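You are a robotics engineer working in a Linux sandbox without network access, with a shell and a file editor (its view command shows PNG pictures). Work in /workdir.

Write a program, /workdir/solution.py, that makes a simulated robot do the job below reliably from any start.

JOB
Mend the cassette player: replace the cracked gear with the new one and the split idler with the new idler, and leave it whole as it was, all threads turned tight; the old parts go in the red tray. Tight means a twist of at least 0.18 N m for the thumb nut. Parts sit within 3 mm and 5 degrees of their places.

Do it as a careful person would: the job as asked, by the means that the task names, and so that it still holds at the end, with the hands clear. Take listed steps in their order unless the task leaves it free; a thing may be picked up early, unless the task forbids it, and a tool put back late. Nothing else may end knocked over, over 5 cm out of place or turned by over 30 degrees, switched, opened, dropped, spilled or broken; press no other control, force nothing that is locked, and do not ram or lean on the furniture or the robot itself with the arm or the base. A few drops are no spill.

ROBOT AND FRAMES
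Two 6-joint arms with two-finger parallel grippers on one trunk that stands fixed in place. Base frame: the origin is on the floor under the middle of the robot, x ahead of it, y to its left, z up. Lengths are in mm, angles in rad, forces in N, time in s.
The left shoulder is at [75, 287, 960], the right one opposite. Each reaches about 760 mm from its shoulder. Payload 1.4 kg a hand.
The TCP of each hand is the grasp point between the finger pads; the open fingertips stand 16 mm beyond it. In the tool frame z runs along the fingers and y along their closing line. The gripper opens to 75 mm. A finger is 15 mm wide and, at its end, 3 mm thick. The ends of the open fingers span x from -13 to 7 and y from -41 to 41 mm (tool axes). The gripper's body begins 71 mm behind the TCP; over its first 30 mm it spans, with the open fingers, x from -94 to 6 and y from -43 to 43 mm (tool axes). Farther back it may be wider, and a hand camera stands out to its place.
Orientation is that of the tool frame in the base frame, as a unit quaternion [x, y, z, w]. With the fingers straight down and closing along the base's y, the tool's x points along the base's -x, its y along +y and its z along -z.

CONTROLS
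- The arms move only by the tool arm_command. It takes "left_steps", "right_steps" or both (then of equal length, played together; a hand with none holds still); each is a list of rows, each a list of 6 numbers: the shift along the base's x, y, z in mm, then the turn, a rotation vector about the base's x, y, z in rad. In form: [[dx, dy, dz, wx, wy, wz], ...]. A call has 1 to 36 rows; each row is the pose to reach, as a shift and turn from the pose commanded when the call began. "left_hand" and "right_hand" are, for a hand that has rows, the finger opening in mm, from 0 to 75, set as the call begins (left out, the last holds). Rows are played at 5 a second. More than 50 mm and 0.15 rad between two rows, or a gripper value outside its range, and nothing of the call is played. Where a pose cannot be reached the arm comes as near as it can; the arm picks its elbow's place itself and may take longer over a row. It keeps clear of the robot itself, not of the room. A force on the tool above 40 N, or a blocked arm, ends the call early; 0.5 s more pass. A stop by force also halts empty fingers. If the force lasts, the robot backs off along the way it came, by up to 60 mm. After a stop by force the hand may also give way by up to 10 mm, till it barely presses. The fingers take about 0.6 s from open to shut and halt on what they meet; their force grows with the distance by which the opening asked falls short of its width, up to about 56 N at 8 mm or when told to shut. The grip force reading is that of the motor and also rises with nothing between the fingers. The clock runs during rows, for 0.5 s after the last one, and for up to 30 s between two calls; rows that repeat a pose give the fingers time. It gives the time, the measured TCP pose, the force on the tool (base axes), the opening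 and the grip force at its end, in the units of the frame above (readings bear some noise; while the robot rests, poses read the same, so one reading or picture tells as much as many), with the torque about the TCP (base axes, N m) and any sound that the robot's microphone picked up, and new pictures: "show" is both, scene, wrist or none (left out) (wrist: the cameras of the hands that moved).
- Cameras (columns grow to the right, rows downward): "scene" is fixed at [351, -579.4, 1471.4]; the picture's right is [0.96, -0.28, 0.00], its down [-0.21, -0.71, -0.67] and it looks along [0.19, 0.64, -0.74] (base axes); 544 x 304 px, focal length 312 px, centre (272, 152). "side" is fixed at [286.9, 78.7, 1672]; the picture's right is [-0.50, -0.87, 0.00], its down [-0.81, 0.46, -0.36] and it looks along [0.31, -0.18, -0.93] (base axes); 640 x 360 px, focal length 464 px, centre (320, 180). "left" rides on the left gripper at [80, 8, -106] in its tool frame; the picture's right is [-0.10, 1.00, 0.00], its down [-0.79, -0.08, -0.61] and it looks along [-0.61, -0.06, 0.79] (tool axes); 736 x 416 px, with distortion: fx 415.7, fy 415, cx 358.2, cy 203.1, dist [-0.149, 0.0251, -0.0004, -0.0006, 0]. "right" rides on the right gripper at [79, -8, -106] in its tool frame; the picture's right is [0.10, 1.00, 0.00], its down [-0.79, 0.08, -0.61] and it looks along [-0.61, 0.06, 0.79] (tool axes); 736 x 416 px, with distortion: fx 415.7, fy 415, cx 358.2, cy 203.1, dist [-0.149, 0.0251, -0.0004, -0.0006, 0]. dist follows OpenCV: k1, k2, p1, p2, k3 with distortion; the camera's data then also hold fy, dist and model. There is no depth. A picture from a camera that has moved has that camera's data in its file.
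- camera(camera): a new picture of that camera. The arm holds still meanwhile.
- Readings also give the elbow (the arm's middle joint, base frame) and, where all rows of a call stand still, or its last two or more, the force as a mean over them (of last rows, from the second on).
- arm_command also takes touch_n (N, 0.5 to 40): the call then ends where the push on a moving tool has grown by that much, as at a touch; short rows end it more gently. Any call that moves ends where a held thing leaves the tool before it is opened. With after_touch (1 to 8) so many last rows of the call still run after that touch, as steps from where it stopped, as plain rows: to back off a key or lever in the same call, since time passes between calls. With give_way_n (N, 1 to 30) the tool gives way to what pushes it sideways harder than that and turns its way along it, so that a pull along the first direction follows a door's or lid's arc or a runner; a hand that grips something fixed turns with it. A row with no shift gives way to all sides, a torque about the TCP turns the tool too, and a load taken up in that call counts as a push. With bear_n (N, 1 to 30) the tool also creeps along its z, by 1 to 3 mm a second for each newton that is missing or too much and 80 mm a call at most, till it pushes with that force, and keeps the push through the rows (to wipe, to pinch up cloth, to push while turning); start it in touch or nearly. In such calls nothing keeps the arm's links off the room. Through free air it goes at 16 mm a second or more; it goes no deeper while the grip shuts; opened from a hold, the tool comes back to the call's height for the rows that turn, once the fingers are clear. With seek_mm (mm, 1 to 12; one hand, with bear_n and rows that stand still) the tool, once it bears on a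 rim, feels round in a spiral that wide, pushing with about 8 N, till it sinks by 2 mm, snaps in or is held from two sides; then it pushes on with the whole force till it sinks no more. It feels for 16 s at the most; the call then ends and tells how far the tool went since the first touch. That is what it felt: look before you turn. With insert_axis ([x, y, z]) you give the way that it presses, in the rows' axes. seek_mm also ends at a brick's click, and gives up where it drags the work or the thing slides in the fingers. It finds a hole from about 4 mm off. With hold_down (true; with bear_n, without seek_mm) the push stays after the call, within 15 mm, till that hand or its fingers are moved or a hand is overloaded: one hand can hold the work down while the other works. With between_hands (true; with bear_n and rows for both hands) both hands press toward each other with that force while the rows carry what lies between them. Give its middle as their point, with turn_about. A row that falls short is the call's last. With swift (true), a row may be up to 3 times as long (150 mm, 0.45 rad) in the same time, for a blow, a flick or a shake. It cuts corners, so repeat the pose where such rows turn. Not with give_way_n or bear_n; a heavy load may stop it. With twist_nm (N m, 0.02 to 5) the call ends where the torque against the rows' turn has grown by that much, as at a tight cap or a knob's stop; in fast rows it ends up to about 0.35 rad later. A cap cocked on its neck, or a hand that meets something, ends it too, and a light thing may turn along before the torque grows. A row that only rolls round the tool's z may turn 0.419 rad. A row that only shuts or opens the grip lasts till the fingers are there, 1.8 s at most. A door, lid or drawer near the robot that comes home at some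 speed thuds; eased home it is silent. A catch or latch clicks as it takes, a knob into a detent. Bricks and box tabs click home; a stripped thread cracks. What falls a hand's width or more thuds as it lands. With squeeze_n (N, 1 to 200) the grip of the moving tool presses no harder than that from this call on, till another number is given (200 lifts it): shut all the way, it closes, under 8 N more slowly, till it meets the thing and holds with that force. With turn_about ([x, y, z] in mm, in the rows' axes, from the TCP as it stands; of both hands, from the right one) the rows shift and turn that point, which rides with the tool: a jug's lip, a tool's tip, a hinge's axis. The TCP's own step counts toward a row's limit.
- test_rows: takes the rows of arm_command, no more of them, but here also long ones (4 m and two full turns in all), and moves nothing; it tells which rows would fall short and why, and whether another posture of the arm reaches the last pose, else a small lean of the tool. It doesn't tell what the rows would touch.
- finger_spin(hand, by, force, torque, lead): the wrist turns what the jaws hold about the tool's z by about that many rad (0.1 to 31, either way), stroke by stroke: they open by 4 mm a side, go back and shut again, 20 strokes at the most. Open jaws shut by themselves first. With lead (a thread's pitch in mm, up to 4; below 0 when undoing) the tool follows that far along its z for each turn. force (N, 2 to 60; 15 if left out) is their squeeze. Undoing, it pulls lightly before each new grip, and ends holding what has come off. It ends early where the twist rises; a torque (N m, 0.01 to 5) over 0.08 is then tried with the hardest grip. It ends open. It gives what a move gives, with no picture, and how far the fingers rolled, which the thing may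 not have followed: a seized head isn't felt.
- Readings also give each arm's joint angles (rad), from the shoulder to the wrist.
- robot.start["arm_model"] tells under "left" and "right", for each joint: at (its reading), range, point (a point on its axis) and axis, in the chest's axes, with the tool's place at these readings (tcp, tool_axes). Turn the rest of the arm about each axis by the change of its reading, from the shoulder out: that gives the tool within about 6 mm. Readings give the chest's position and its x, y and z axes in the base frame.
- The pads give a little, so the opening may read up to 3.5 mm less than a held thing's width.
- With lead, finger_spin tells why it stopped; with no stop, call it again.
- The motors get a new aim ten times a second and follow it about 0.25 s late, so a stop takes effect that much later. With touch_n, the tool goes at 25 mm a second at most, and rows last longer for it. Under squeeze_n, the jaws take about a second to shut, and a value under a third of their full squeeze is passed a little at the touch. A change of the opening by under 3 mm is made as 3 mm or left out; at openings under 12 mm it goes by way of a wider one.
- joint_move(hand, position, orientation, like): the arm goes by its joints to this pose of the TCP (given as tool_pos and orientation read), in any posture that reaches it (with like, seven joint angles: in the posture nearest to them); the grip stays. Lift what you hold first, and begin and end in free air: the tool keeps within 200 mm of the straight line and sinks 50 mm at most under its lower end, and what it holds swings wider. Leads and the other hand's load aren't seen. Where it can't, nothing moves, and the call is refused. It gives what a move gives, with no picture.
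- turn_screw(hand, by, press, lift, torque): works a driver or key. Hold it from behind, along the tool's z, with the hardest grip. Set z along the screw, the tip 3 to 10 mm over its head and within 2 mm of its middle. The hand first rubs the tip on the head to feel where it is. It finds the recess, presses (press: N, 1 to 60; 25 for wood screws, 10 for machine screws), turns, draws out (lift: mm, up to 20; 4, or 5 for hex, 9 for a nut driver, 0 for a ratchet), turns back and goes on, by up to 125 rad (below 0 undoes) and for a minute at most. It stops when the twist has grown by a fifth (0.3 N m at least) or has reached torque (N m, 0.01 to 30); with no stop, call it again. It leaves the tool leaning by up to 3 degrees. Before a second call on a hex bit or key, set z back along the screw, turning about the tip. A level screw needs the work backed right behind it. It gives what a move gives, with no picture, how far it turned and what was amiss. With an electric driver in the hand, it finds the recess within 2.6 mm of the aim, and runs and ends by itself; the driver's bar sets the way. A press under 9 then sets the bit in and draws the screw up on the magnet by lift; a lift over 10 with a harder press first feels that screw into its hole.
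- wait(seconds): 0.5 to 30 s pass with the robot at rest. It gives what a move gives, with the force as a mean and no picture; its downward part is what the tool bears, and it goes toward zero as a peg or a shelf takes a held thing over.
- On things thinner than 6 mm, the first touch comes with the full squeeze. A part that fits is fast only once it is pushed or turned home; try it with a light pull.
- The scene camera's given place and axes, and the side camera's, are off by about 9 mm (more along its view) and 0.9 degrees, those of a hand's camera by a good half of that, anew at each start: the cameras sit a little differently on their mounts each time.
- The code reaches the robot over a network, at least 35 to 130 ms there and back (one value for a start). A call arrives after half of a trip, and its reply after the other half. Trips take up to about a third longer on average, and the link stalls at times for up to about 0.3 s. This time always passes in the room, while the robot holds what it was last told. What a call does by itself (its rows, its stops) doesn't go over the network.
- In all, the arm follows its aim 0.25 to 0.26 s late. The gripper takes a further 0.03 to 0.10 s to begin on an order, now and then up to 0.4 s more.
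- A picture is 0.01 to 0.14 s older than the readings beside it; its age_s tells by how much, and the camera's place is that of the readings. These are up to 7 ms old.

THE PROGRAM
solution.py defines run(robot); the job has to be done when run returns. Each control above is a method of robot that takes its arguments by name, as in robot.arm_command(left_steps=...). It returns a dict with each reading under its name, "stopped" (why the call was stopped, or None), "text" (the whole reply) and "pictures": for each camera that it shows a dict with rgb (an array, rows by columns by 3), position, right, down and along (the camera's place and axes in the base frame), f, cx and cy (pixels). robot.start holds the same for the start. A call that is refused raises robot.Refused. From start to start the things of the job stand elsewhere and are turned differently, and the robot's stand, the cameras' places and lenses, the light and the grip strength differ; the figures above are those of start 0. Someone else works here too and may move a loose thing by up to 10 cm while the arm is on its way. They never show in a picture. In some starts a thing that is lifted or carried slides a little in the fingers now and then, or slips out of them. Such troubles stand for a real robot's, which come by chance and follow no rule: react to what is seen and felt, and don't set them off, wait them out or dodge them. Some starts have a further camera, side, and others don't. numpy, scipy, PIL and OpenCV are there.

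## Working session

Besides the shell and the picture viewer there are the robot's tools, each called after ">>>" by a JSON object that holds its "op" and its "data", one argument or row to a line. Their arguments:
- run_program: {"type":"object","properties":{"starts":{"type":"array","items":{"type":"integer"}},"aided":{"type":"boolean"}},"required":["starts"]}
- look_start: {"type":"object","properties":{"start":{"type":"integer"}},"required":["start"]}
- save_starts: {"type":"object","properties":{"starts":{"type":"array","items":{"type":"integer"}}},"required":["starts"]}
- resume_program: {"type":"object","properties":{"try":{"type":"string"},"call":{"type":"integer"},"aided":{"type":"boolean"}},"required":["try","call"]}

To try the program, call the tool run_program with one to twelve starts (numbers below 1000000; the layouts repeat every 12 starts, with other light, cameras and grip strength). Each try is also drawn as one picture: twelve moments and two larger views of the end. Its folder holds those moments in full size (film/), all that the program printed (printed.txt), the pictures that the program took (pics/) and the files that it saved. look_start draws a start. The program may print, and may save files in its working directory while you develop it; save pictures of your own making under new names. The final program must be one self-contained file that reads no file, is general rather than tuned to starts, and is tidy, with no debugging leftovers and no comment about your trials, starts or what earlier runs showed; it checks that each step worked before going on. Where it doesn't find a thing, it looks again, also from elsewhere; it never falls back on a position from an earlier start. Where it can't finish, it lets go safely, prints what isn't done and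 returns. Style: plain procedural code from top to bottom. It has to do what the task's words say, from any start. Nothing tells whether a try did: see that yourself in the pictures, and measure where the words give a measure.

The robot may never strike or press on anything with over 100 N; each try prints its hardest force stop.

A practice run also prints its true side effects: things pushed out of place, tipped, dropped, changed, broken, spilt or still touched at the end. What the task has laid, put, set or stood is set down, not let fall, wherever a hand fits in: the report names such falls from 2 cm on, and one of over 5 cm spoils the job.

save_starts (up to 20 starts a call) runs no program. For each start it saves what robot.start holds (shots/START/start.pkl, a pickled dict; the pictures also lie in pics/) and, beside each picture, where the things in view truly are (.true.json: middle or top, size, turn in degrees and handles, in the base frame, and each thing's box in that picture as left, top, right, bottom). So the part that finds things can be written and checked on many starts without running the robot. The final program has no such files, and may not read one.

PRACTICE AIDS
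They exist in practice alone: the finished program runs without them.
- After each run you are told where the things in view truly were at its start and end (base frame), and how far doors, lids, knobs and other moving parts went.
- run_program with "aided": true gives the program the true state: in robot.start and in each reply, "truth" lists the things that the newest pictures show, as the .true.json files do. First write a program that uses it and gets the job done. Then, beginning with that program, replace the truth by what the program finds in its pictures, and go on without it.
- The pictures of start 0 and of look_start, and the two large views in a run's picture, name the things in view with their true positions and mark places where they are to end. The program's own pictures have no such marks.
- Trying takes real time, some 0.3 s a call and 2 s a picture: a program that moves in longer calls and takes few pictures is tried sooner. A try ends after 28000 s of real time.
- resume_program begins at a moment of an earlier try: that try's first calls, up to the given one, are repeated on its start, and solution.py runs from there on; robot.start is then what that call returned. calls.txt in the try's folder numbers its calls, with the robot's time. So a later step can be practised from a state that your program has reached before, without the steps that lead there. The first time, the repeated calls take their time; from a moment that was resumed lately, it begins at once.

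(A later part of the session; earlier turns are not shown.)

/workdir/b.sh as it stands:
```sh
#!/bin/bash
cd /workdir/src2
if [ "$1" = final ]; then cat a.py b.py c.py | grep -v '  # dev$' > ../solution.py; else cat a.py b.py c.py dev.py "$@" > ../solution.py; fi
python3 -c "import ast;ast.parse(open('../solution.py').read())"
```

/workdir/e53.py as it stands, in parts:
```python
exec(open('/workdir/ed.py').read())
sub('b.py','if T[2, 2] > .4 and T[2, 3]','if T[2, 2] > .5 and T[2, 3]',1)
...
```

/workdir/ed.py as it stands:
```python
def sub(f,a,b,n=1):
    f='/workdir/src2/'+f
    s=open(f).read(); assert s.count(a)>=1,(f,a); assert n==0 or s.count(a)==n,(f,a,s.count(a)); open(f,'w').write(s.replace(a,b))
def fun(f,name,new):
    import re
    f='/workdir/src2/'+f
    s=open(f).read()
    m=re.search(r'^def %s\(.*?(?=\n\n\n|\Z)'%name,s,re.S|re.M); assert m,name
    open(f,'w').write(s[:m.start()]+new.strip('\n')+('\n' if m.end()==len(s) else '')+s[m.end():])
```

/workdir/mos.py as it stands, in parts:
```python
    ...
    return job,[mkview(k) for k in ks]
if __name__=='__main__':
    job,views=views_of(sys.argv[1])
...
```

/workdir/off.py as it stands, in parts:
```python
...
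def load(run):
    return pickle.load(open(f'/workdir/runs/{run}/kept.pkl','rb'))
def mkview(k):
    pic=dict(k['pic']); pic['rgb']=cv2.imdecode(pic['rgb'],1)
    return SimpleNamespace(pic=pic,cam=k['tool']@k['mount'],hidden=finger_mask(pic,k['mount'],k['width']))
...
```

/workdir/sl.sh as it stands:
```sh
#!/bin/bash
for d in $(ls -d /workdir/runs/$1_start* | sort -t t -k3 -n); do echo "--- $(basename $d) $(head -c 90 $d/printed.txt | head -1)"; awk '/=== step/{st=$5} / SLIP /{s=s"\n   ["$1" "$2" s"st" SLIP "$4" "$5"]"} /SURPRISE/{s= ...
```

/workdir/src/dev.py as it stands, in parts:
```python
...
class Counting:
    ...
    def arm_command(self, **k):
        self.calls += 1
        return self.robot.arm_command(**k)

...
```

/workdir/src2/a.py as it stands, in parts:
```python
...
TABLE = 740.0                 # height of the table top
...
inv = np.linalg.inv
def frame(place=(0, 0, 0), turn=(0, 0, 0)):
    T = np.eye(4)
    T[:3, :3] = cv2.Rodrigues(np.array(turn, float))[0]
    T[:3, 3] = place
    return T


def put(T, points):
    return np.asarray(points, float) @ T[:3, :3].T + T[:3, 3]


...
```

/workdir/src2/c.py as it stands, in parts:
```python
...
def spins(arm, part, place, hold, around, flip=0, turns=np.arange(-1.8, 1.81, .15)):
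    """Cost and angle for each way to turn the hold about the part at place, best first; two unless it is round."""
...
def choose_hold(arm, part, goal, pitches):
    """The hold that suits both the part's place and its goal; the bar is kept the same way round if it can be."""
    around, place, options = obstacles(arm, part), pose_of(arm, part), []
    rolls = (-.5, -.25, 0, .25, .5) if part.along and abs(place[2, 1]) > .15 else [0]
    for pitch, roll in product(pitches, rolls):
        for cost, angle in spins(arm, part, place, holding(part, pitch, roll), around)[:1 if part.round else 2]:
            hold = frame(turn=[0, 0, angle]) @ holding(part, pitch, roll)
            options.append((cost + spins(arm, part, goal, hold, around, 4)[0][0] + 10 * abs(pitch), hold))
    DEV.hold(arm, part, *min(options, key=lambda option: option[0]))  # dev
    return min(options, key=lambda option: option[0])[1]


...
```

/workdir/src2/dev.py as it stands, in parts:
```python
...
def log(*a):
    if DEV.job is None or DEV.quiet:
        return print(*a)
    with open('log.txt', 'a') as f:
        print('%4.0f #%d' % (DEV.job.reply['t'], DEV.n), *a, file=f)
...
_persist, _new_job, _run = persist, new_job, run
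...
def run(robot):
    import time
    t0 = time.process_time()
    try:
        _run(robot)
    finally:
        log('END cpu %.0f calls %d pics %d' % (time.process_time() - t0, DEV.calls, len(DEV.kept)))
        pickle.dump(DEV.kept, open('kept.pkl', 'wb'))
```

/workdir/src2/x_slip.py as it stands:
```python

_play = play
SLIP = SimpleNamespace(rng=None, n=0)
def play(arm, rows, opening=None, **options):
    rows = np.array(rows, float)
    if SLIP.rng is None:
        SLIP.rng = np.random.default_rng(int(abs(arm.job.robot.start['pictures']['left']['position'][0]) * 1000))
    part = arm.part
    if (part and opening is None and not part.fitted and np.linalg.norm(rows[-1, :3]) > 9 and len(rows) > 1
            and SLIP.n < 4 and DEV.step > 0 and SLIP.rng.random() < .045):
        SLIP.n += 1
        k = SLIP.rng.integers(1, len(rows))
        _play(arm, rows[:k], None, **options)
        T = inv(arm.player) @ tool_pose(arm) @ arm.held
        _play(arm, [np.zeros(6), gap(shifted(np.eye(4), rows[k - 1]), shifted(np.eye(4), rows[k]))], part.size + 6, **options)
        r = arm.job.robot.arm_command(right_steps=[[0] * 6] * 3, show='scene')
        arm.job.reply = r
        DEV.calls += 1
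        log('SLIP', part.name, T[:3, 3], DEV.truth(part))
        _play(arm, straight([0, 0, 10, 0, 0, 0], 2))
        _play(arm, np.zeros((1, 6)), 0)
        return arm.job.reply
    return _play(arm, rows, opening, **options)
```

```bash
cd /workdir; ls runs/053_start232 | grep -v '^d[0-9]' ; python3 - <<'EOF'
exec(open('/workdir/ed.py').read())
sub('c.py',"""            options.append((cost + spins(arm, part, goal, hold, around, 4)[0][0] + 10 * abs(pitch), hold))
""","""            cost += spins(arm, part, goal, hold, around, 4)[0][0]
            options.append((cost + 10 * abs(pitch) + 400 * roll ** 4, hold))
""")
sub('dev.py',"""    try:
        _run(robot)
    finally:
""","""    try:
        _run(robot)
        verdict(robot)
    finally:
""")
open('/workdir/src2/dev.py','a').write('''
def verdict(robot):
    truth = robot.arm_command(right_steps=[[0] * 6], show='scene').get('truth')
    if not truth: return
    get = lambda name: [t for t in truth if t['name'] == name]
    P = get('cassette player')
    if not P: return log('VERDICT no player')
    P = frame([*P[0]['centre'][:2], TABLE], [0, 0, np.radians(P[0]['yaw'])]) @ frame([35.5, 9, 0])
    out = []
    for name, want in (('gear', [(-24, -22, 37)]), ('idler', [(20.5, 20.4, 37)]), ('reel wheel', [(0, 0, 42)]), ('bridge bar', [(0, 0, 57)]), ('thumb nut', [(65, 0, 68), (-65, 0, 68)])):
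        for w in want:
            c = [(np.linalg.norm(put(inv(P), t['centre']) - w), t['tilt']) for t in get(name)]
            if not c: out.append(name + ' unseen')
            elif min(c)[0] > 2.6 or min(c)[1] > 3: out.append('%s off %.1f tilt %s' % (name, *min(c)))
    R = get('red tray')
    for name in ('cracked gear', 'split idler'):
        if not get(name) or not R: out.append(name + ' unseen'); continue
        T = frame(R[0]['centre'], [0, 0, np.radians(R[0]['yaw'])])
        p = put(inv(T), get(name)[0]['centre'])
        if abs(p[0]) > 62 or abs(p[1]) > 62 or abs(p[2] + 4) > 2: out.append('%s at %s' % (name, p))
    log('VERDICT', out or 'ok')
''')
EOF
sed -i 's|/stopped in/{s=s" STOP"}|/stopped in/{if($0!~/torque/)s=s" STOP"} /VERDICT/{$1="";$2="";s=s"\\n  "$0}|' sl.sh; sed -i 's/\* 1000))/* 1000) + 1)/' src2/x_slip.py; ./b.sh x_slip.py
```

```text
calls.txt
ck0.pkl
ck1.pkl
ck10.pkl
ck11.pkl
ck12.pkl
ck13.pkl
ck14.pkl
ck15.pkl
ck2.pkl
ck3.pkl
ck4.pkl
ck5.pkl
ck6.pkl
ck7.pkl
ck8.pkl
ck9.pkl
film
film.png
kept.pkl
log.txt
pics
printed.txt
solution.py
```

>>> {"op": "run_program", "data": {
  "starts": [240,241,242,243,244,245,246,247,248,249,250,251],
  "aided": true
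}}

```text
start 240: the program ran to its end; ended at 1284 s after 770 calls; force stops 0; side effects: none; picture: runs/055_start240/film.png
truly, at the start (base frame, mm): cassette player middle [487.0, -31.0, 776.0], turned -109.0 degrees; gear middle [460.0, 215.0, 748.0], turned -90.0 degrees; idler middle [572.0, 236.0, 748.0], turned 14.0 degrees; reel wheel middle [484.0, -67.0, 782.0], turned -109.0 degrees; bridge bar middle [484.0, -67.0, 797.0], turned -109.0 degrees; thumb nut middle [505.0, -6.0, 808.0], turned -109.0 degrees; thumb nut middle [463.0, -129.0, 808.0], turned -109.0 degrees; cracked gear middle [471.0, -37.0, 777.0], turned -109.0 degrees; split idler middle [497.0, -93.0, 777.0], turned -109.0 degrees; deck scrap top [526.0, -260.0, 744.0], turned -93.0 degrees; blue tray middle [525.0, 235.0, 746.0], turned -90.0 degrees; red tray middle [526.0, -260.0, 752.0], turned -93.0 degrees
truly, at the end (base frame, mm): cassette player middle [409.0, -17.0, 776.0], turned -99.0 degrees; gear middle [394.0, -25.0, 777.0], turned -149.0 degrees; idler middle [429.0, -76.0, 777.0], turned -81.0 degrees; reel wheel middle [416.0, -61.0, 803.0], turned -127.0 degrees; bridge bar middle [390.0, -314.0, 744.0], turned 92.0 degrees; thumb nut middle [414.0, 369.0, 747.0], turned -66.0 degrees; thumb nut middle [399.0, -189.0, 747.0], turned -141.0 degrees; cracked gear middle [507.0, -258.0, 748.0], turned -151.0 degrees; split idler middle [563.0, -239.0, 748.0], turned 168.0 degrees; deck scrap top [526.0, -258.0, 744.0], turned -94.0 degrees; red tray middle [526.0, -258.0, 752.0], turned -94.0 degrees; blue tray middle [526.0, 234.0, 746.0], turned -90.0 degrees; orange t-shirt middle [641.0, 483.0, 781.0], its own corners (two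 of the hem, then the upper outer ends) [[640.0, 472.0, 783.0], [648.0, 476.0, 745.0], [660.0, 543.0, 745.0], [698.0, 440.0, 745.0]], the middle of its top edge [702.0, 488.0, 746.0], 17% lying open; teal tray middle [650.0, 490.0, 746.0], turned -90.0 degrees
Stopped: the reel wheel was not found. Not done: put back the reel wheel; put back the bridge bar; screw the outer thumb nut on tight; screw the inner thumb nut on tight; check the cracked gear in the red tray; check the split idler in the red tray; move the player back.

start 241: the program ran to its end; ended at 1750 s after 1096 calls; force stops 0; side effects: none; picture: runs/055_start241/film.png
truly, at the start (base frame, mm): cassette player middle [538.0, -99.0, 776.0], turned -146.0 degrees; gear middle [410.0, 154.0, 748.0], turned -90.0 degrees; idler middle [533.0, 231.0, 748.0], turned -61.0 degrees; reel wheel middle [515.0, -127.0, 782.0], turned -146.0 degrees; bridge bar middle [515.0, -127.0, 797.0], turned -146.0 degrees; thumb nut middle [568.0, -90.0, 808.0], turned -146.0 degrees; thumb nut middle [461.0, -163.0, 808.0], turned -146.0 degrees; cracked gear middle [522.0, -95.0, 777.0], turned -146.0 degrees; split idler middle [509.0, -155.0, 777.0], turned -146.0 degrees; deck scrap top [471.0, -333.0, 744.0], turned -100.0 degrees; blue tray middle [475.0, 174.0, 746.0], turned -90.0 degrees; red tray middle [471.0, -333.0, 752.0], turned -100.0 degrees
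truly, at the end (base frame, mm): cassette player middle [514.0, -99.0, 776.0], turned -146.0 degrees; gear middle [498.0, -95.0, 777.0], turned -131.0 degrees; idler middle [485.0, -155.0, 777.0], turned -65.0 degrees; reel wheel middle [490.0, -126.0, 782.0], turned -128.0 degrees; bridge bar middle [490.0, -127.0, 797.0], turned -146.0 degrees; thumb nut middle [544.0, -89.0, 808.0], turned -108.0 degrees; thumb nut middle [436.0, -163.0, 808.0], turned -110.0 degrees; cracked gear middle [453.0, -329.0, 748.0], turned -173.0 degrees; split idler middle [499.0, -358.0, 748.0], turned 141.0 degrees; deck scrap top [471.0, -333.0, 744.0], turned -100.0 degrees; red tray middle [471.0, -333.0, 752.0], turned -100.0 degrees; blue tray middle [475.0, 174.0, 746.0], turned -90.0 degrees; orange t-shirt middle [591.0, 433.0, 781.0], its own corners (two of the hem, then the upper outer ends) [[590.0, 422.0, 783.0], [598.0, 426.0, 745.0], [610.0, 493.0, 745.0], [648.0, 390.0, 745.0]], the middle of its top edge [652.0, 438.0, 746.0], 17% lying open; teal tray middle [600.0, 440.0, 746.0], turned -90.0 degrees

start 242: the program ran to its end; ended at 826 s after 459 calls; force stops 0; side effects: deck old gear was dropped, not set down; picture: runs/055_start242/film.png
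truly, at the start (base frame, mm): cassette player middle [473.0, -35.0, 776.0], turned -70.0 degrees; gear middle [460.0, 215.0, 748.0], turned -90.0 degrees; idler middle [572.0, 262.0, 748.0], turned 106.0 degrees; reel wheel middle [493.0, -65.0, 782.0], turned -70.0 degrees; bridge bar middle [493.0, -65.0, 797.0], turned -70.0 degrees; thumb nut middle [471.0, -4.0, 808.0], turned -70.0 degrees; thumb nut middle [516.0, -126.0, 808.0], turned -70.0 degrees; cracked gear middle [464.0, -50.0, 777.0], turned -70.0 degrees; split idler middle [519.0, -77.0, 777.0], turned -70.0 degrees; deck scrap top [531.0, -281.0, 744.0], turned -86.0 degrees; red tray middle [531.0, -281.0, 752.0], turned -86.0 degrees; blue tray middle [525.0, 235.0, 746.0], turned -90.0 degrees
truly, at the end (base frame, mm): cassette player middle [444.0, -61.0, 776.0], turned -70.0 degrees; gear middle [460.0, 215.0, 748.0], turned -90.0 degrees; idler middle [572.0, 262.0, 748.0], turned 106.0 degrees; reel wheel middle [409.0, -453.0, 749.0], turned -91.0 degrees; bridge bar middle [447.0, -394.0, 744.0], turned 155.0 degrees; thumb nut middle [399.0, -216.0, 747.0], turned -116.0 degrees; thumb nut middle [408.0, -295.0, 747.0], turned 147.0 degrees; cracked gear middle [482.0, -212.0, 760.0], turned -22.0 degrees; split idler middle [490.0, -103.0, 777.0], turned -70.0 degrees; deck scrap top [531.0, -281.0, 744.0], turned -86.0 degrees; blue tray middle [525.0, 235.0, 746.0], turned -90.0 degrees; red tray middle [531.0, -281.0, 752.0], turned -86.0 degrees; orange t-shirt middle [641.0, 483.0, 781.0], its own corners (two of the hem, then the upper outer ends) [[640.0, 472.0, 783.0], [648.0, 476.0, 745.0], [660.0, 543.0, 745.0], [698.0, 440.0, 745.0]], the middle of its top edge [702.0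, 488.0, 746.0], 17% lying open
Stopped: the cracked gear was not found. Not done: put the cracked gear in the red tray; fit the new gear; put the split idler in the red tray; fit the new idler; put back the reel wheel; put back the bridge bar; screw the outer thumb nut on tight; screw the inner thumb nut on tight; check the cracked gear in the red tray; check the split idler in the red tray; move the player back.

start 243: the program ran to its end; ended at 1746 s after 1047 calls; force stops 0; side effects: none; picture: runs/055_start243/film.png
truly, at the start (base frame, mm): cassette player middle [474.0, -36.0, 776.0], turned -75.0 degrees; gear middle [294.0, 203.0, 748.0], turned -85.0 degrees; idler middle [408.0, 216.0, 748.0], turned -136.0 degrees; reel wheel middle [492.0, -68.0, 782.0], turned -75.0 degrees; bridge bar middle [492.0, -68.0, 797.0], turned -75.0 degrees; thumb nut middle [475.0, -5.0, 808.0], turned -75.0 degrees; thumb nut middle [508.0, -131.0, 808.0], turned -75.0 degrees; cracked gear middle [464.0, -50.0, 777.0], turned -75.0 degrees; split idler middle [517.0, -83.0, 777.0], turned -75.0 degrees; deck scrap top [383.0, -267.0, 744.0], turned -93.0 degrees; red tray middle [383.0, -267.0, 752.0], turned -93.0 degrees; blue tray middle [357.0, 228.0, 746.0], turned -85.0 degrees; yellow tub middle [510.0, -542.0, 762.0], turned -90.0 degrees
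truly, at the end (base frame, mm): cassette player middle [449.0, -41.0, 776.0], turned -75.0 degrees; gear middle [439.0, -54.0, 777.0], turned -119.0 degrees; idler middle [492.0, -86.0, 777.0], turned 78.0 degrees; reel wheel middle [466.0, -72.0, 782.0], turned -92.0 degrees; bridge bar middle [466.0, -72.0, 797.0], turned -75.0 degrees; thumb nut middle [449.0, -9.0, 808.0], turned -52.0 degrees; thumb nut middle [484.0, -135.0, 808.0], turned -42.0 degrees; cracked gear middle [369.0, -267.0, 748.0], turned -27.0 degrees; split idler middle [424.0, -249.0, 748.0], turned -113.0 degrees; deck scrap top [383.0, -267.0, 744.0], turned -93.0 degrees; red tray middle [383.0, -267.0, 752.0], turned -93.0 degrees; blue tray middle [358.0, 231.0, 746.0], turned -85.0 degrees; orange t-shirt middle [491.0, 483.0, 781.0], its own corners (two of the hem, then the upper outer ends) [[490.0, 472.0, 783.0], [498.0, 476.0, 745.0], [510.0, 543.0, 745.0], [548.0, 441.0, 745.0]], the middle of its top edge [552.0, 488.0, 746.0], 17% lying open; teal tray middle [500.0, 490.0, 746.0], turned -90.0 degrees; yellow tub middle [510.0, -542.0, 762.0], turned -90.0 degrees

start 244: the program ran to its end; ended at 1651 s after 1000 calls; force stops 0; side effects: none; picture: runs/055_start244/film.png
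truly, at the start (base frame, mm): cassette player middle [485.0, -110.0, 776.0], turned -93.0 degrees; gear middle [499.0, 153.0, 748.0], turned -86.0 degrees; idler middle [545.0, 233.0, 748.0], turned 56.0 degrees; reel wheel middle [492.0, -146.0, 782.0], turned -93.0 degrees; bridge bar middle [492.0, -146.0, 797.0], turned -93.0 degrees; thumb nut middle [496.0, -81.0, 808.0], turned -93.0 degrees; thumb nut middle [488.0, -211.0, 808.0], turned -93.0 degrees; cracked gear middle [472.0, -121.0, 777.0], turned -93.0 degrees; split idler middle [511.0, -168.0, 777.0], turned -93.0 degrees; deck scrap top [572.0, -328.0, 744.0], turned -86.0 degrees; blue tray middle [563.0, 177.0, 746.0], turned -86.0 degrees; red tray middle [572.0, -328.0, 752.0], turned -86.0 degrees
truly, at the end (base frame, mm): cassette player middle [465.0, -117.0, 776.0], turned -92.0 degrees; gear middle [452.0, -128.0, 777.0], turned -12.0 degrees; idler middle [493.0, -174.0, 777.0], turned 54.0 degrees; reel wheel middle [473.0, -153.0, 782.0], turned -92.0 degrees; bridge bar middle [473.0, -153.0, 797.0], turned -92.0 degrees; thumb nut middle [475.0, -88.0, 808.0], turned -79.0 degrees; thumb nut middle [470.0, -218.0, 808.0], turned -58.0 degrees; cracked gear middle [543.0, -333.0, 748.0], turned -87.0 degrees; split idler middle [600.0, -317.0, 748.0], turned -68.0 degrees; deck scrap top [572.0, -328.0, 744.0], turned -86.0 degrees; red tray middle [572.0, -328.0, 752.0], turned -86.0 degrees; blue tray middle [563.0, 176.0, 746.0], turned -86.0 degrees

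start 245: the program ran to its end; ended at 1692 s after 1047 calls; force stops 0; side effects: none; picture: runs/055_start245/film.png
truly, at the start (base frame, mm): cassette player middle [474.0, -84.0, 776.0], turned -98.0 degrees; gear middle [412.0, 168.0, 748.0], turned -100.0 degrees; idler middle [470.0, 125.0, 748.0], turned -23.0 degrees; reel wheel middle [478.0, -120.0, 782.0], turned -98.0 degrees; bridge bar middle [478.0, -120.0, 797.0], turned -98.0 degrees; thumb nut middle [487.0, -56.0, 808.0], turned -98.0 degrees; thumb nut middle [469.0, -184.0, 808.0], turned -98.0 degrees; cracked gear middle [460.0, -93.0, 777.0], turned -98.0 degrees; split idler middle [495.0, -143.0, 777.0], turned -98.0 degrees; deck scrap top [544.0, -317.0, 744.0], turned -96.0 degrees; blue tray middle [480.0, 177.0, 746.0], turned -100.0 degrees; red tray middle [544.0, -317.0, 752.0], turned -96.0 degrees
truly, at the end (base frame, mm): cassette player middle [455.0, -91.0, 776.0], turned -95.0 degrees; gear middle [441.0, -100.0, 777.0], turned -14.0 degrees; idler middle [480.0, -149.0, 777.0], turned -139.0 degrees; reel wheel middle [461.0, -126.0, 782.0], turned -94.0 degrees; bridge bar middle [461.0, -126.0, 797.0], turned -95.0 degrees; thumb nut middle [467.0, -62.0, 808.0], turned 113.0 degrees; thumb nut middle [455.0, -191.0, 808.0], turned -57.0 degrees; cracked gear middle [526.0, -318.0, 748.0], turned -52.0 degrees; split idler middle [568.0, -346.0, 748.0], turned 164.0 degrees; deck scrap top [544.0, -317.0, 744.0], turned -96.0 degrees; blue tray middle [481.0, 178.0, 746.0], turned -100.0 degrees; red tray middle [544.0, -317.0, 752.0], turned -96.0 degrees; orange t-shirt middle [641.0, 433.0, 781.0], its own corners (two of the hem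, then the upper outer ends) [[640.0, 422.0, 783.0], [648.0, 426.0, 745.0], [660.0, 493.0, 745.0], [698.0, 390.0, 745.0]], the middle of its top edge [702.0, 438.0, 746.0], 17% lying open; teal tray middle [650.0, 440.0, 746.0], turned -90.0 degrees

start 246: the program ran to its end; ended at 1912 s after 1135 calls; force stops 0; side effects: none; picture: runs/055_start246/film.png
truly, at the start (base frame, mm): cassette player middle [524.0, 75.0, 776.0], turned -53.0 degrees; gear middle [460.0, 315.0, 748.0], turned -90.0 degrees; idler middle [470.0, 384.0, 748.0], turned 94.0 degrees; reel wheel middle [552.0, 53.0, 782.0], turned -53.0 degrees; bridge bar middle [552.0, 53.0, 797.0], turned -53.0 degrees; thumb nut middle [513.0, 105.0, 808.0], turned -53.0 degrees; thumb nut middle [591.0, 0.0, 808.0], turned -53.0 degrees; cracked gear middle [520.0, 59.0, 777.0], turned -53.0 degrees; split idler middle [581.0, 48.0, 777.0], turned -53.0 degrees; deck scrap top [534.0, -183.0, 744.0], turned -85.0 degrees; blue tray middle [525.0, 335.0, 746.0], turned -90.0 degrees; red tray middle [534.0, -183.0, 752.0], turned -85.0 degrees
truly, at the end (base frame, mm): cassette player middle [508.0, 65.0, 776.0], turned -57.0 degrees; gear middle [504.0, 49.0, 777.0], turned 6.0 degrees; idler middle [563.0, 35.0, 777.0], turned 31.0 degrees; reel wheel middle [535.0, 41.0, 782.0], turned -54.0 degrees; bridge bar middle [535.0, 41.0, 797.0], turned -56.0 degrees; thumb nut middle [500.0, 95.0, 808.0], turned -45.0 degrees; thumb nut middle [571.0, -13.0, 808.0], turned -26.0 degrees; cracked gear middle [514.0, -184.0, 748.0], turned 174.0 degrees; split idler middle [563.0, -157.0, 748.0], turned 87.0 degrees; deck scrap top [534.0, -182.0, 744.0], turned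 -85.0 degrees; blue tray middle [525.0, 335.0, 746.0], turned -90.0 degrees; red tray middle [534.0, -182.0, 752.0], turned -85.0 degrees; yellow tub middle [660.0, -442.0, 762.0], turned -90.0 degrees

start 247: the program ran to its end; ended at 2280 s after 1469 calls; force stops 0; side effects: none; picture: runs/055_start247/film.png
truly, at the start (base frame, mm): cassette player middle [487.0, 50.0, 776.0], turned -96.0 degrees; gear middle [410.0, 265.0, 748.0], turned -90.0 degrees; idler middle [491.0, 288.0, 748.0], turned -20.0 degrees; reel wheel middle [492.0, 14.0, 782.0], turned -96.0 degrees; bridge bar middle [492.0, 14.0, 797.0], turned -96.0 degrees; thumb nut middle [499.0, 79.0, 808.0], turned -96.0 degrees; thumb nut middle [485.0, -51.0, 808.0], turned -96.0 degrees; cracked gear middle [473.0, 40.0, 777.0], turned -96.0 degrees; split idler middle [510.0, -9.0, 777.0], turned -96.0 degrees; deck scrap top [496.0, -219.0, 744.0], turned -95.0 degrees; blue tray middle [475.0, 285.0, 746.0], turned -90.0 degrees; red tray middle [496.0, -219.0, 752.0], turned -95.0 degrees
truly, at the end (base frame, mm): cassette player middle [468.0, 34.0, 776.0], turned -97.0 degrees; gear middle [454.0, 25.0, 777.0], turned 167.0 degrees; idler middle [490.0, -25.0, 777.0], turned -43.0 degrees; reel wheel middle [472.0, -2.0, 782.0], turned -121.0 degrees; bridge bar middle [472.0, -1.0, 797.0], turned -97.0 degrees; thumb nut middle [480.0, 63.0, 808.0], turned -76.0 degrees; thumb nut middle [464.0, -66.0, 808.0], turned -61.0 degrees; cracked gear middle [482.0, -217.0, 748.0], turned -163.0 degrees; split idler middle [533.0, -244.0, 748.0], turned -98.0 degrees; deck scrap top [497.0, -222.0, 744.0], turned -95.0 degrees; blue tray middle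 [475.0, 285.0, 746.0], turned -90.0 degrees; red tray middle [497.0, -222.0, 752.0], turned -95.0 degrees; orange t-shirt middle [591.0, 533.0, 781.0], its own corners (two of the hem, then the upper outer ends) [[590.0, 522.0, 783.0], [598.0, 526.0, 745.0], [610.0, 593.0, 745.0], [648.0, 490.0, 745.0]], the middle of its top edge [652.0, 538.0, 746.0], 17% lying open; yellow tub middle [610.0, -492.0, 762.0], turned -90.0 degrees; teal tray middle [600.0, 540.0, 746.0], turned -90.0 degrees

start 248: the program ran to its end; ended at 1674 s after 1026 calls; force stops 0; side effects: none; picture: runs/055_start248/film.png
truly, at the start (base frame, mm): cassette player middle [491.0, 78.0, 776.0], turned -66.0 degrees; gear middle [360.0, 315.0, 748.0], turned -90.0 degrees; idler middle [396.0, 384.0, 748.0], turned -34.0 degrees; reel wheel middle [513.0, 50.0, 782.0], turned -66.0 degrees; bridge bar middle [513.0, 50.0, 797.0], turned -66.0 degrees; thumb nut middle [487.0, 109.0, 808.0], turned -66.0 degrees; thumb nut middle [540.0, -9.0, 808.0], turned -66.0 degrees; cracked gear middle [483.0, 63.0, 777.0], turned -66.0 degrees; split idler middle [540.0, 40.0, 777.0], turned -66.0 degrees; deck scrap top [421.0, -158.0, 744.0], turned -84.0 degrees; red tray middle [421.0, -158.0, 752.0], turned -84.0 degrees; blue tray middle [425.0, 335.0, 746.0], turned -90.0 degrees
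truly, at the end (base frame, mm): cassette player middle [467.0, 71.0, 776.0], turned -66.0 degrees; gear middle [460.0, 56.0, 777.0], turned -140.0 degrees; idler middle [517.0, 32.0, 777.0], turned -105.0 degrees; reel wheel middle [490.0, 43.0, 782.0], turned -6.0 degrees; bridge bar middle [490.0, 44.0, 797.0], turned -66.0 degrees; thumb nut middle [463.0, 102.0, 808.0], turned -37.0 degrees; thumb nut middle [516.0, -17.0, 808.0], turned -37.0 degrees; cracked gear middle [411.0, -155.0, 748.0], turned -154.0 degrees; split idler middle [464.0, -167.0, 748.0], turned -47.0 degrees; deck scrap top [422.0, -157.0, 744.0], turned -84.0 degrees; blue tray middle [425.0, 334.0, 746.0], turned -90.0 degrees; red tray middle [422.0, -157.0, 752.0], turned -84.0 degrees; yellow tub middle [560.0, -442.0, 762.0], turned -90.0 degrees; orange t-shirt middle [541.0, 583.0, 781.0], its own corners (two of the hem, then the upper outer ends) [[540.0, 572.0, 783.0], [548.0, 576.0, 745.0], [560.0, 643.0, 745.0], [598.0, 540.0, 745.0]], the middle of its top edge [602.0, 588.0, 746.0], 17% lying open; teal tray middle [550.0, 590.0, 746.0], turned -90.0 degrees

start 249: the program ran to its end; ended at 1930 s after 1198 calls; force stops 0; side effects: none; picture: runs/055_start249/film.png
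truly, at the start (base frame, mm): cassette player middle [514.0, -93.0, 776.0], turned -106.0 degrees; gear middle [510.0, 165.0, 748.0], turned -90.0 degrees; idler middle [529.0, 235.0, 748.0], turned 130.0 degrees; reel wheel middle [513.0, -129.0, 782.0], turned -106.0 degrees; bridge bar middle [513.0, -129.0, 797.0], turned -106.0 degrees; thumb nut middle [530.0, -66.0, 808.0], turned -106.0 degrees; thumb nut middle [495.0, -191.0, 808.0], turned -106.0 degrees; cracked gear middle [498.0, -100.0, 777.0], turned -106.0 degrees; split idler middle [527.0, -154.0, 777.0], turned -106.0 degrees; deck scrap top [604.0, -331.0, 744.0], turned -79.0 degrees; red tray middle [604.0, -331.0, 752.0], turned -79.0 degrees; blue tray middle [575.0, 185.0, 746.0], turned -90.0 degrees
truly, at the end (base frame, mm): cassette player middle [492.0, -102.0, 776.0], turned -103.0 degrees; gear middle [477.0, -110.0, 777.0], turned -161.0 degrees; idler middle [508.0, -163.0, 777.0], turned 56.0 degrees; reel wheel middle [493.0, -138.0, 782.0], turned -103.0 degrees; bridge bar middle [492.0, -138.0, 797.0], turned -103.0 degrees; thumb nut middle [508.0, -75.0, 808.0], turned -66.0 degrees; thumb nut middle [478.0, -201.0, 808.0], turned -88.0 degrees; cracked gear middle [575.0, -325.0, 748.0], turned 177.0 degrees; split idler middle [622.0, -298.0, 748.0], turned 31.0 degrees; deck scrap top [606.0, -327.0, 744.0], turned -79.0 degrees; red tray middle [606.0, -327.0, 752.0], turned -79.0 degrees; blue tray middle [576.0, 184.0, 746.0], turned -90.0 degrees; orange t-shirt middle [691.0, 433.0, 781.0], its own corners (two of the hem, then the upper outer ends) [[690.0, 422.0, 783.0], [698.0, 426.0, 745.0], [710.0, 492.0, 745.0], [748.0, 390.0, 745.0]], the middle of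 its top edge [752.0, 438.0, 746.0], 17% lying open

start 250: the program ran to its end; ended at 1788 s after 1040 calls; force stops 0; side effects: none; picture: runs/055_start250/film.png
truly, at the start (base frame, mm): cassette player middle [461.0, -96.0, 776.0], turned -94.0 degrees; gear middle [457.0, 150.0, 748.0], turned -88.0 degrees; idler middle [558.0, 154.0, 748.0], turned -137.0 degrees; reel wheel middle [468.0, -131.0, 782.0], turned -94.0 degrees; bridge bar middle [468.0, -131.0, 797.0], turned -94.0 degrees; thumb nut middle [472.0, -66.0, 808.0], turned -94.0 degrees; thumb nut middle [463.0, -196.0, 808.0], turned -94.0 degrees; cracked gear middle [447.0, -106.0, 777.0], turned -94.0 degrees; split idler middle [487.0, -153.0, 777.0], turned -94.0 degrees; deck scrap top [526.0, -333.0, 744.0], turned -93.0 degrees; red tray middle [526.0, -333.0, 752.0], turned -93.0 degrees; blue tray middle [521.0, 173.0, 746.0], turned -88.0 degrees
truly, at the end (base frame, mm): cassette player middle [448.0, -94.0, 776.0], turned -93.0 degrees; gear middle [434.0, -104.0, 777.0], turned -153.0 degrees; idler middle [474.0, -151.0, 777.0], turned 160.0 degrees; reel wheel middle [454.0, -129.0, 782.0], turned -171.0 degrees; bridge bar middle [454.0, -130.0, 797.0], turned -93.0 degrees; thumb nut middle [458.0, -64.0, 808.0], turned 116.0 degrees; thumb nut middle [451.0, -194.0, 808.0], turned -57.0 degrees; cracked gear middle [504.0, -328.0, 748.0], turned -177.0 degrees; split idler middle [554.0, -356.0, 748.0], turned 172.0 degrees; deck scrap top [526.0, -334.0, 744.0], turned -93.0 degrees; red tray middle [526.0, -334.0, 752.0], turned -93.0 degrees; blue tray middle [522.0, 173.0, 746.0], turned -88.0 degrees; orange t-shirt middle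 [641.0, 433.0, 781.0], its own corners (two of the hem, then the upper outer ends) [[640.0, 422.0, 783.0], [648.0, 426.0, 745.0], [660.0, 493.0, 745.0], [698.0, 390.0, 745.0]], the middle of its top edge [702.0, 438.0, 746.0], 17% lying open

start 251: the program ran to its end; ended at 1849 s after 1147 calls; force stops 0; side effects: none; picture: runs/055_start251/film.png
truly, at the start (base frame, mm): cassette player middle [464.0, -104.0, 776.0], turned -88.0 degrees; gear middle [410.0, 160.0, 748.0], turned -96.0 degrees; idler middle [529.0, 191.0, 748.0], turned 59.0 degrees; reel wheel middle [474.0, -138.0, 782.0], turned -88.0 degrees; bridge bar middle [474.0, -138.0, 797.0], turned -88.0 degrees; thumb nut middle [471.0, -73.0, 808.0], turned -88.0 degrees; thumb nut middle [477.0, -203.0, 808.0], turned -88.0 degrees; cracked gear middle [451.0, -115.0, 777.0], turned -88.0 degrees; split idler middle [495.0, -158.0, 777.0], turned -88.0 degrees; deck scrap top [475.0, -325.0, 744.0], turned -90.0 degrees; red tray middle [475.0, -325.0, 752.0], turned -90.0 degrees; blue tray middle [476.0, 174.0, 746.0], turned -96.0 degrees
truly, at the end (base frame, mm): cassette player middle [465.0, -104.0, 776.0], turned -88.0 degrees; gear middle [452.0, -115.0, 777.0], turned -111.0 degrees; idler middle [497.0, -158.0, 777.0], turned -120.0 degrees; reel wheel middle [475.0, -139.0, 782.0], turned -87.0 degrees; bridge bar middle [476.0, -138.0, 797.0], turned -88.0 degrees; thumb nut middle [472.0, -73.0, 808.0], turned 46.0 degrees; thumb nut middle [478.0, -203.0, 808.0], turned 149.0 degrees; cracked gear middle [470.0, -323.0, 748.0], turned -169.0 degrees; split idler middle [430.0, -351.0, 748.0], turned -46.0 degrees; deck scrap top [475.0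, -325.0, 744.0], turned -90.0 degrees; red tray middle [475.0, -325.0, 752.0], turned -90.0 degrees; blue tray middle [476.0, 173.0, 746.0], turned -96.0 degrees; orange t-shirt middle [591.0, 433.0, 781.0], its own corners (two of the hem, then the upper outer ends) [[590.0, 422.0, 783.0], [598.0, 426.0, 745.0], [610.0, 493.0, 745.0], [648.0, 390.0, 745.0]], the middle of its top edge [652.0, 438.0, 746.0], 17% lying open; teal tray middle [600.0, 440.0, 746.0], turned -90.0 degrees
```

```bash
cd /workdir; ./sl.sh 055; for s in 240 242; do echo == $s; grep -E "SLIP|SURPRISE|perched|take |bad grip|lay |sits|pick out|left the|recover call|TROUBLE" runs/055_start$s/log.txt | tac | awk '{print} /SLIP/{exit}' | tac | head -14 | cut -c1-300; done
```

```text
--- 055_start240 Stopped: the reel wheel was not found. Not done: put back the reel wheel; put back the bri
..
   [715 #129 s5 SLIP cracked gear] part.
   [914 #171 s9 SLIP reel wheel] part P.. part P....... part P........... badgrip part P............ part P........................... TROUBLE
    VERDICT ['reel wheel off 22.6 tilt 61', 'bridge bar off 266.8 tilt 0', 'thumb nut off 93.9 tilt 0', 'thumb nut off 210.2 tilt 0']
--- 055_start241 
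..
   [333 #71 s1 SLIP outer thumb] part
   [978 #162 s9 SLIP reel wheel] part.
   [1423 #249 s12 SLIP inner thumb] part.
    VERDICT ok
--- 055_start242 Stopped: the cracked gear was not found. Not done: put the cracked gear in the red tray; f
..
   [349 #79 s1 SLIP outer thumb] part.
   [588 #108 s2 SLIP inner thumb] part.
   [688 #130 s5 SLIP cracked gear] part... part........... [LEAD]................ TROUBLE
    VERDICT ['gear off 293.7 tilt 0', 'idler off 375.6 tilt 0', 'reel wheel off 367.5 tilt 0', 'bridge bar off 307.8 tilt 0', 'thumb nut off 124.4 tilt 0', 'thumb nut off 200.3 tilt 0', 'cracked gear at [-72.2 -44.1 8. ]', 'split idler at [-180.4 -28.5 25. ]']
--- 055_start243 
..
   [620 #103 s2 SLIP inner thumb]
   [662 #110 s3 SLIP bridge bar]
   [862 #145 s8 SLIP new idler] part.
   [903 #156 s8 SLIP new idler] part.
    VERDICT ok
--- 055_start244 
..
    VERDICT ok
--- 055_start245 
..
   [624 #110 s3 SLIP bridge bar] part
   [764 #139 s6 SLIP new gear] part.
   [799 #155 s6 SLIP new gear] part.
    VERDICT ['gear off 1.3 tilt 180']
--- 055_start246 
.. part P
   [817 #324 s6 SLIP new gear] part P
   [869 #497 s6 SLIP new gear] part P
   [916 #668 s6 SLIP new gear] part.
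   [1044 #696 s7 SLIP split idler] part P
    VERDICT ['gear off 1.0 tilt 180']
--- 055_start247 
.. [LEFT s1] STOP part.............
   [744 #222 s5 SLIP cracked gear]
   [778 #225 s6 SLIP new gear] part P
   [1020 #431 s9 SLIP reel wheel] part P
   [1121 #608 s9 SLIP reel wheel] part P lie TIP SLID part...... lie TIP [LEFT s11] STOP part. lie TIP [LEFT s11] STOP way.. lie TIP
    VERDICT ok
--- 055_start248 
.. [LEFT s3] STOP part.
   [647 #145 s4 SLIP reel wheel] part
   [902 #189 s9 SLIP reel wheel] part.
   [990 #221 s10 SLIP bridge bar] part.
    VERDICT ok
--- 055_start249 
..
   [854 #152 s7 SLIP split idler] part.
   [931 #166 s8 SLIP new idler] part.
   [1013 #180 s8 SLIP new idler] part P.
   [1176 #367 s10 SLIP bridge bar] part. badgrip part. badgrip part. player STOP way
    VERDICT ok
--- 055_start250 
..
   [822 #132 s6 SLIP new gear] part part.
   [1022 #165 s9 SLIP reel wheel] part.
   [1170 #196 s10 SLIP bridge bar] part
    VERDICT ok
--- 055_start251 
..
   [312 #71 s1 SLIP outer thumb] part.
   [592 #113 s3 SLIP bridge bar] part P.
   [645 #269 s3 SLIP bridge bar] part.
   [687 #288 s4 SLIP reel wheel] lie TIP [LEFT s11] STOP part.
    VERDICT ['bridge bar off 1.4 tilt 180']
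== 240
 914 #171 SLIP reel wheel [ 2.9  1.1 80.5] [('reel wheel', [416.0, -61.0, 803.0], -127.0, 61)]
 918 #171 === recover call 566
 918 #171 SURPRISE part tip [ 1.4  0.7 97.3] ax [-0.6  1.2] yaw 65 q2 1.32 q5 1.13 w 0.0 F [0.0, 0.2, 0.6] Mz 0.1 lead [-1.4  0.9  2.7  0.3 -0.1  0.1] [('reel wheel', [416.0, -61.0, 803.0], -127.0, 61)]
 925 #173    sits False 0.05 up -1.0
 935 #338 perched reel wheel [('0.38', array([15.4,  9.6, 52.1]), '21'), ('0.38', array([13.8,  8. , 52.4]), '11'), ('0.38', array([15.4,  9.4, 52.5]), '21'), ('0.34', array([ 7.1,  7.4, 47.9]), '11'), ('0.29', array([21.7,  6.8, 66.6]), '18')]
 942 #342 pick out reel wheel [('0.37', array([402.8,  54.8, 775.1])), ('0.37', array([403.7,  56. , 773.6]))]
 945 #348 pick out reel wheel [('0.65', array([420. , -61.8, 787.3])), ('0.24', array([ 273.9, -130.5,  757.8])), ('0.15', array([ 434.5, -118.9,  772.2]))]
 945 #348 take reel wheel right pitch 0.0 cost 0.4 d 423 turn -0.9
 953 #350 === recover call 586
 953 #350 SURPRISE part tip [ 9.5  6.4 99.7] ax [ 1.3 21.4] yaw 79 q2 1.66 q5 0.96 w 64.1 F [1.5, -0.3, 0.2] Mz 0.03 lead [-0.4  1.   2.1  0.  -0.9 -0.1] [('reel wheel', [416.0, -61.0, 803.0], -127.0, 61)]
 959 #352    sits False 0.02 up 0.3
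 970 #505 perched reel wheel [('0.46', array([18.7, 11.4, 56.2]), '7'), ('0.45', array([18.7, 11.3, 56.5]), '8'), ('0.45', array([18.7, 11.3, 56.6]), '8'), ('0.45', array([13. ,  8.5, 51.7]), '7'), ('0.45', array([18.5, 11.5, 56.5]), '8')]
 976 #507 pick out reel wheel [('0.32', array([399. ,  59.1, 775.6]))]
 979 #515 pick out reel wheel [('0.54', array([416.6, -53. , 767.6])), ('0.35', array([319.3, -61.7, 762.6])), ('0.26', array([ 276.8, -137.9,  750. ]))]
== 242
 688 #130 SLIP cracked gear [ 82.6  -6.5 110.2] [('gear', [460.0, 215.0, 748.0], -90.0, 0), ('cracked gear', [482.0, -212.0, 760.0], -22.0, 61)]
 692 #130 === recover call 386
 692 #130 SURPRISE part tip [111.3  -5.2 120.6] ax [-0.1  0.7] yaw 59 q2 1.10 q5 0.36 w 0.5 F [-2.9, -1.8, -0.5] Mz -0.01 lead [-1.  -0.7 -1.  -0.1 -0.1 -0.3] [('gear', [460.0, 215.0, 748.0], -90.0, 0), ('cracked gear', [482.0, -212.0, 760.0], -22.0, 61)]
 696 #140 pick out cracked gear [('0.36', array([ 505.8, -174.9,  741. ])), ('0.30', array([482.2, -16.5, 772.1])), ('0.26', array([387. , -53.9, 767. ]))]
 699 #146 pick out cracked gear [('0.35', array([ 511.2, -176.9,  738.5])), ('0.29', array([391.3, -52.4, 763.9])), ('0.27', array([ 389.8, -188.7,  740.4]))]
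 703 #150 pick out cracked gear [('0.60', array([ 510.9, -185.1,  748.5])), ('0.42', array([ 511.5, -183.3,  750.8]))]
 703 #150 take cracked gear right pitch 0.0 cost 10.7 d 405 turn 0.5
 712 #152 === recover call 397
 712 #152 SURPRISE part tip [124.6 -18.2  54.9] ax [-25.4  24.7] yaw 108 q2 1.90 q5 -0.68 w 56.3 F [-0.3, 1.1, 1.5] Mz 0.01 lead [-0.8 -1.1 -2.   0.2  0.  -0.1] [('gear', [460.0, 215.0, 748.0], -90.0, 0), ('cracked gear', [482.0, -212.0, 760.0], -22.0, 61)]
 717 #158 pick out cracked gear [('0.39', array([ 503.9, -176. ,  739.5])), ('0.25', array([387.2, -54.1, 766.6])), ('0.21', array([ 496.9, -208. ,  744.3]))]
 720 #164 pick out cracked gear [('0.26', array([392.4, -55.7, 768.7])), ('0.25', array([ 322.7, -207.7,  739.4])), ('0.21', array([ 388. , -186.7,  739.2]))]
 725 #168 pick out cracked gear [('0.38', array([ 511.3, -184.8,  741. ])), ('0.29', array([ 508.2, -174.8,  739.5]))]
 728 #172 pick out cracked gear [('0.32', array([384.3, -52.8, 764.9])), ('0.16', array([ 383.4, -187.8,  739.1]))]
 731 #176 pick out cracked gear [('0.26', array([ 255.8, -211.8,  741.1])), ('0.18', array([ 383. , -186.9,  739.4]))]
```

```bash
cd /workdir; for s in 247 251; do echo == $s; grep -E "SLIP|SURPRISE|perched|take |bad grip|lay |left the|recover call|TROUBLE|tip |slid|lie " runs/055_start$s/log.txt | grep -v -E "undo|do up|held|floor" | awk '/step 11/{p=1} {print}' | awk '$1>1180' | head -44 | cut -c1-250; done
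```

```text
== 247
1234 #791 take bridge bar right pitch 0.0 cost 5.1 d 311 turn -1.9
1284 #809 take outer thumb nut right pitch 0.0 cost 0.7 d 355 turn -0.2
1291 #825    lie [('upright', '0.36'), ('neck up', '0.48'), ('on edge', '0.67')]
1291 #825 === recover call 837
1291 #825 SURPRISE lie tip [396.9  27.6  52.7] ax [0.2 0.1] yaw 68 q2 1.66 q5 0.08 w 39.5 F [-1.1, 0.4, 1.5] Mz 0.02 lead [ 2.3  0.9  0.2 -0.5 -0.5 -0.5] [('thumb nut', [497.0, 165.0, 747.0], -43.0, 0), ('thumb nut', [402.0, -422.0, 753.0], -75.0, 90
1294 #825 take outer thumb nut right pitch 0.0 cost 4.7 d 357 turn 0.6
1306 #841    lie [('upright', '0.48'), ('neck up', '0.44'), ('on edge', '0.82')]
1366 #844    slid [ 0. 30.]
1366 #844 === recover call 911
1366 #844 SURPRISE part tip [318.2  26.1  36.6] ax [6.2 1.3] yaw -151 q2 2.08 q5 -1.97 w 0.0 F [-1.7, -0.9, -0.4] Mz 0.05 lead [-1.1  0.6 -0.6  0.   0.3 -0.1] [('thumb nut', [497.0, 165.0, 747.0], -43.0, 0), ('thumb nut', [402.0, -422.0, 753.0], -75.
1394 #900 take outer thumb nut right pitch 0.0 cost 0.7 d 357 turn -0.2
1398 #916    lie [('upright', '0.35'), ('neck up', '0.48'), ('on edge', '0.67')]
1398 #916 === recover call 930
1398 #916 SURPRISE lie tip [395.9  30.2  50. ] ax [0.1 0.1] yaw 68 q2 1.65 q5 0.08 w 38.8 F [-0.7, -0.5, 1.0] Mz -0.02 lead [-1.6 -0.  -6.6 -0.6 -0.2  0.2] [('thumb nut', [497.0, 165.0, 747.0], -43.0, 0), ('thumb nut', [402.0, -422.0, 753.0], -75.0, 
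1402 #916 take outer thumb nut right pitch 0.0 cost 4.7 d 357 turn 0.6
1414 #932    lie [('upright', '0.27'), ('neck up', '0.43'), ('on edge', '0.84')]
1435 #935 === recover call 954
1435 #935 SURPRISE part tip [397.8  28.1 105.9] ax [ 0.1 -0.1] yaw 110 q2 1.59 q5 -0.57 w 0.0 F [1.0, 0.4, 1.6] Mz 0.1 lead [0. 0. 0. 0. 0. 0.] [('thumb nut', [497.0, 165.0, 747.0], -43.0, 0), ('thumb nut', [402.0, -421.0, 753.0], -77.0, 90)]
1439 #943 take outer thumb nut right pitch 0.0 cost 0.7 d 355 turn -0.2
1444 #959    lie [('upright', '0.33'), ('neck up', '0.49'), ('on edge', '0.71')]
1444 #959 === recover call 961
1444 #959 SURPRISE lie tip [397.5  28.4  46.4] ax [ 0.2 -0.1] yaw 68 q2 1.66 q5 0.09 w 38.8 F [-0.3, 0.2, 1.0] Mz 0.01 lead [-0.7  0.6 -1.1  0.4  0.2 -0.1] [('thumb nut', [497.0, 165.0, 747.0], -43.0, 0), ('thumb nut', [402.0, -421.0, 753.0], -77.0, 
1447 #959 take outer thumb nut right pitch 0.0 cost 4.7 d 357 turn 0.6
1459 #975    lie [('upright', '0.39'), ('neck up', '0.45'), ('on edge', '0.80')]
1496 #979 lay outer thumb nut True [ 1.1 -0.3 -2.8] [ -2.    1.3 -11.8] [ 371.1 -420.3  737.2]
1516 #982    tip grip [ 0.7 -0.3  3.1  0.8  0.4 -0.4] ([364.0, -431.0, 752.0], 90)
1522 #982 === recover call 1020
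1522 #982 SURPRISE way tip [422.8  -8.2  34.1] ax [42.   2.9] yaw 4 q2 2.23 q5 1.39 w 0.0 F [-0.2, 0.0, 0.8] Mz 0.02 lead [0. 0. 0. 0. 0. 0.] [('thumb nut', [497.0, 165.0, 747.0], -43.0, 0), ('thumb nut', [387.0, -428.0, 747.0], -170.0, 180)]
1533 #1000 take outer thumb nut right pitch 0.0 cost 0.7 d 347 turn -0.2
1538 #1016    lie [('upright', '0.57'), ('neck up', '0.87'), ('on edge', '0.41')]
1538 #1016 === recover call 1029
1538 #1016 SURPRISE lie tip [412.3  17.   49.7] ax [0.8 0.6] yaw 65 q2 1.72 q5 0.08 w 38.8 F [-0.4, -0.5, 1.2] Mz 0.0 lead [ 0.3  2.1 -2.3  0.7  0.  -0.2] [('thumb nut', [497.0, 165.0, 747.0], -43.0, 0), ('thumb nut', [387.0, -428.0, 747.0], -170.0, 
1541 #1016 take outer thumb nut right pitch 0.0 cost 0.0 d 348 turn -0.1
1555 #1032    lie [('upright', '0.59'), ('neck up', '0.88'), ('on edge', '0.42')]
1582 #1039 lay outer thumb nut True [-0.1 -1.6 -2.1] [ -0.9   2.8 -10.9] [ 369.9 -421.6  737.9]
1605 #1042    tip grip [ 1.1 -0.9  3.3  0.7  0.5 -0. ] ([363.0, -430.0, 747.0], 180)
1617 #1043    tip down [ 0.6 -1.9  2.9 -1.4  0.3  0.2] ([364.0, -442.0, 753.0], 94)
1620 #1044    tip open [ 0.9 -2.   3.5 -1.5  0.5  0.3] ([364.0, -442.0, 753.0], 90)
1634 #1045    tip grip [ 0.1 -0.   3.4  1.   0.3  0.1] ([362.0, -442.0, 752.0], 90)
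1647 #1046    tip down [ 1.  -1.   0.3 -1.  -0.2  0.3] ([364.0, -452.0, 748.0], 4)
1650 #1047    tip open [ 1.3 -1.6  1.6 -1.   0.1  0.1] ([363.0, -452.0, 747.0], 0)
1657 #1047 take outer thumb nut right pitch 0.0 cost 0.7 d 335 turn -0.2
1662 #1061    lie [('upright', '0.77'), ('neck up', '0.61'), ('on edge', '0.42')]
1948 #1095 take inner thumb nut left pitch 0.0 cost 1.5 d 442 turn 1.2
== 251
1188 #406    tip down [ 2.  -1.8 -1.2 -1.2 -0.7 -0.1] ([345.0, -396.0, 750.0], 4)
1191 #407    tip open [ 2.8 -1.2  0.7 -1.4 -0.8 -0.1] ([343.0, -396.0, 747.0], 0)
1198 #407 take outer thumb nut right pitch 0.0 cost 1.1 d 282 turn -0.0
1203 #409    lie [('upright', '0.85'), ('neck up', '0.66')]
1223 #412 === recover call 791
1223 #412 SURPRISE part tip [ 248.8 -142.9   93.5] ax [-0.2  0.1] yaw 67 q2 1.96 q5 -0.03 w 0.0 F [-0.3, 0.0, 0.6] Mz 0.03 lead [0. 0. 0. 0. 0. 0.] [('thumb nut', [342.0, -118.0, 747.0], 33.0, 0), ('thumb nut', [340.0, -402.0, 747.0], 58.0, 0)]
1227 #416 take outer thumb nut right pitch 0.0 cost 1.1 d 279 turn -0.0
1231 #420    lie [('upright', '0.85'), ('neck up', '0.63')]
1552 #471 take inner thumb nut right pitch 0.0 cost 1.5 d 318 turn 0.7
1556 #473    lie [('upright', '0.84'), ('neck up', '0.58')]
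```

```bash
cd /workdir; cat > t_lean.py <<'EOF'
from off import *
import glob, time
def cases():
    out=[]
    for d in sorted(glob.glob('runs/05[2-9]*')+glob.glob('runs/06*')):
        L=open(d+'/log.txt').read().split('\n')
        P=[(float(l.split()[0]), l.split('perched ')[1].split(' [')[0]) for l in L if ' perched ' in l]
        if not P: continue
        kept=load(d[5:]); seen=set()
        for t,name in P:
            i=max(i for i,k in enumerate(kept) if k['t']<t+.6)
            ks=kept[i-2:i+1]
            tn=name.replace('new ','').replace('outer ','').replace('inner ','')
            c=[x for k in ks for x in k['truth'] or [] if x['name']==tn]
            if not c: continue
            tr=min(c,key=lambda x:np.linalg.norm(np.array(x['centre'])-(ks[0]['tool']@[0,0,100,1])[:3]))
            key=(name,tr['tilt'])
            if key in seen: continue
            seen.add(key)
            pl=[x for k in ks for x in k['truth'] or [] if x['name']=='cassette player'][0]
            out.append((d[5:],t,name,ks,tr,pl))
    return out
if __name__=='__main__':
    C=cases(); pickle.dump(C,open('lean.pkl','wb'))
    ims=[]
    for d,t,name,ks,tr,pl in C:
        P = frame([*pl['centre'][:2], TABLE], [0, 0, np.radians(pl['yaw'])]) @ frame([35.5, 9, 0])
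        print(d,t,name,put(inv(P),tr['centre']),tr['tilt'])
    d,t,name,ks,tr,pl=[c for c in C if c[0]=='055_start240'][0]
    cv2.imwrite('v.png',np.hstack([mkview(k).pic['rgb'][:300,120:620,::-1] for k in ks]))
EOF
python3 t_lean.py
```

```text
052_start216 360.0 outer thumb nut [72.4  6.3 73. ] 50
053_start229 358.0 outer thumb nut [ 44.2 114.5   7. ] 0
053_start233 800.0 new gear [-40.4 -31.9  43. ] 21
053_start234 860.0 split idler [23.3 14.  46. ] 40
053_start234 900.0 split idler [26.8 17.6 46. ] 38
053_start238 356.0 outer thumb nut [103.4  68.9   7. ] 0
053_start239 1169.0 bridge bar [15.1 36.3 49. ] 31
054_start239 1170.0 bridge bar [15.1 36.3 49. ] 31
054_start239 1212.0 bridge bar [10.7 52.4 36. ] 180
055_start240 935.0 reel wheel [ 6.9  4.8 63. ] 61
055_start246 634.0 inner thumb nut [-92.3  16.2  41. ] 0
055_start246 837.0 new gear [ -6.8 -25.7  43. ] 21
055_start246 887.0 new gear [26.   8.6 47. ] 169
055_start246 1064.0 split idler [30.3 23.1 45. ] 31
055_start247 797.0 new gear [-54.7 -27.1  36. ] 0
055_start247 1041.0 reel wheel [-15.5  11.2  46. ] 36
055_start249 1034.0 new idler [-182.4   -3.9    4. ] 0
055_start251 612.0 bridge bar [  1.9 -55.3  36. ] 180
```

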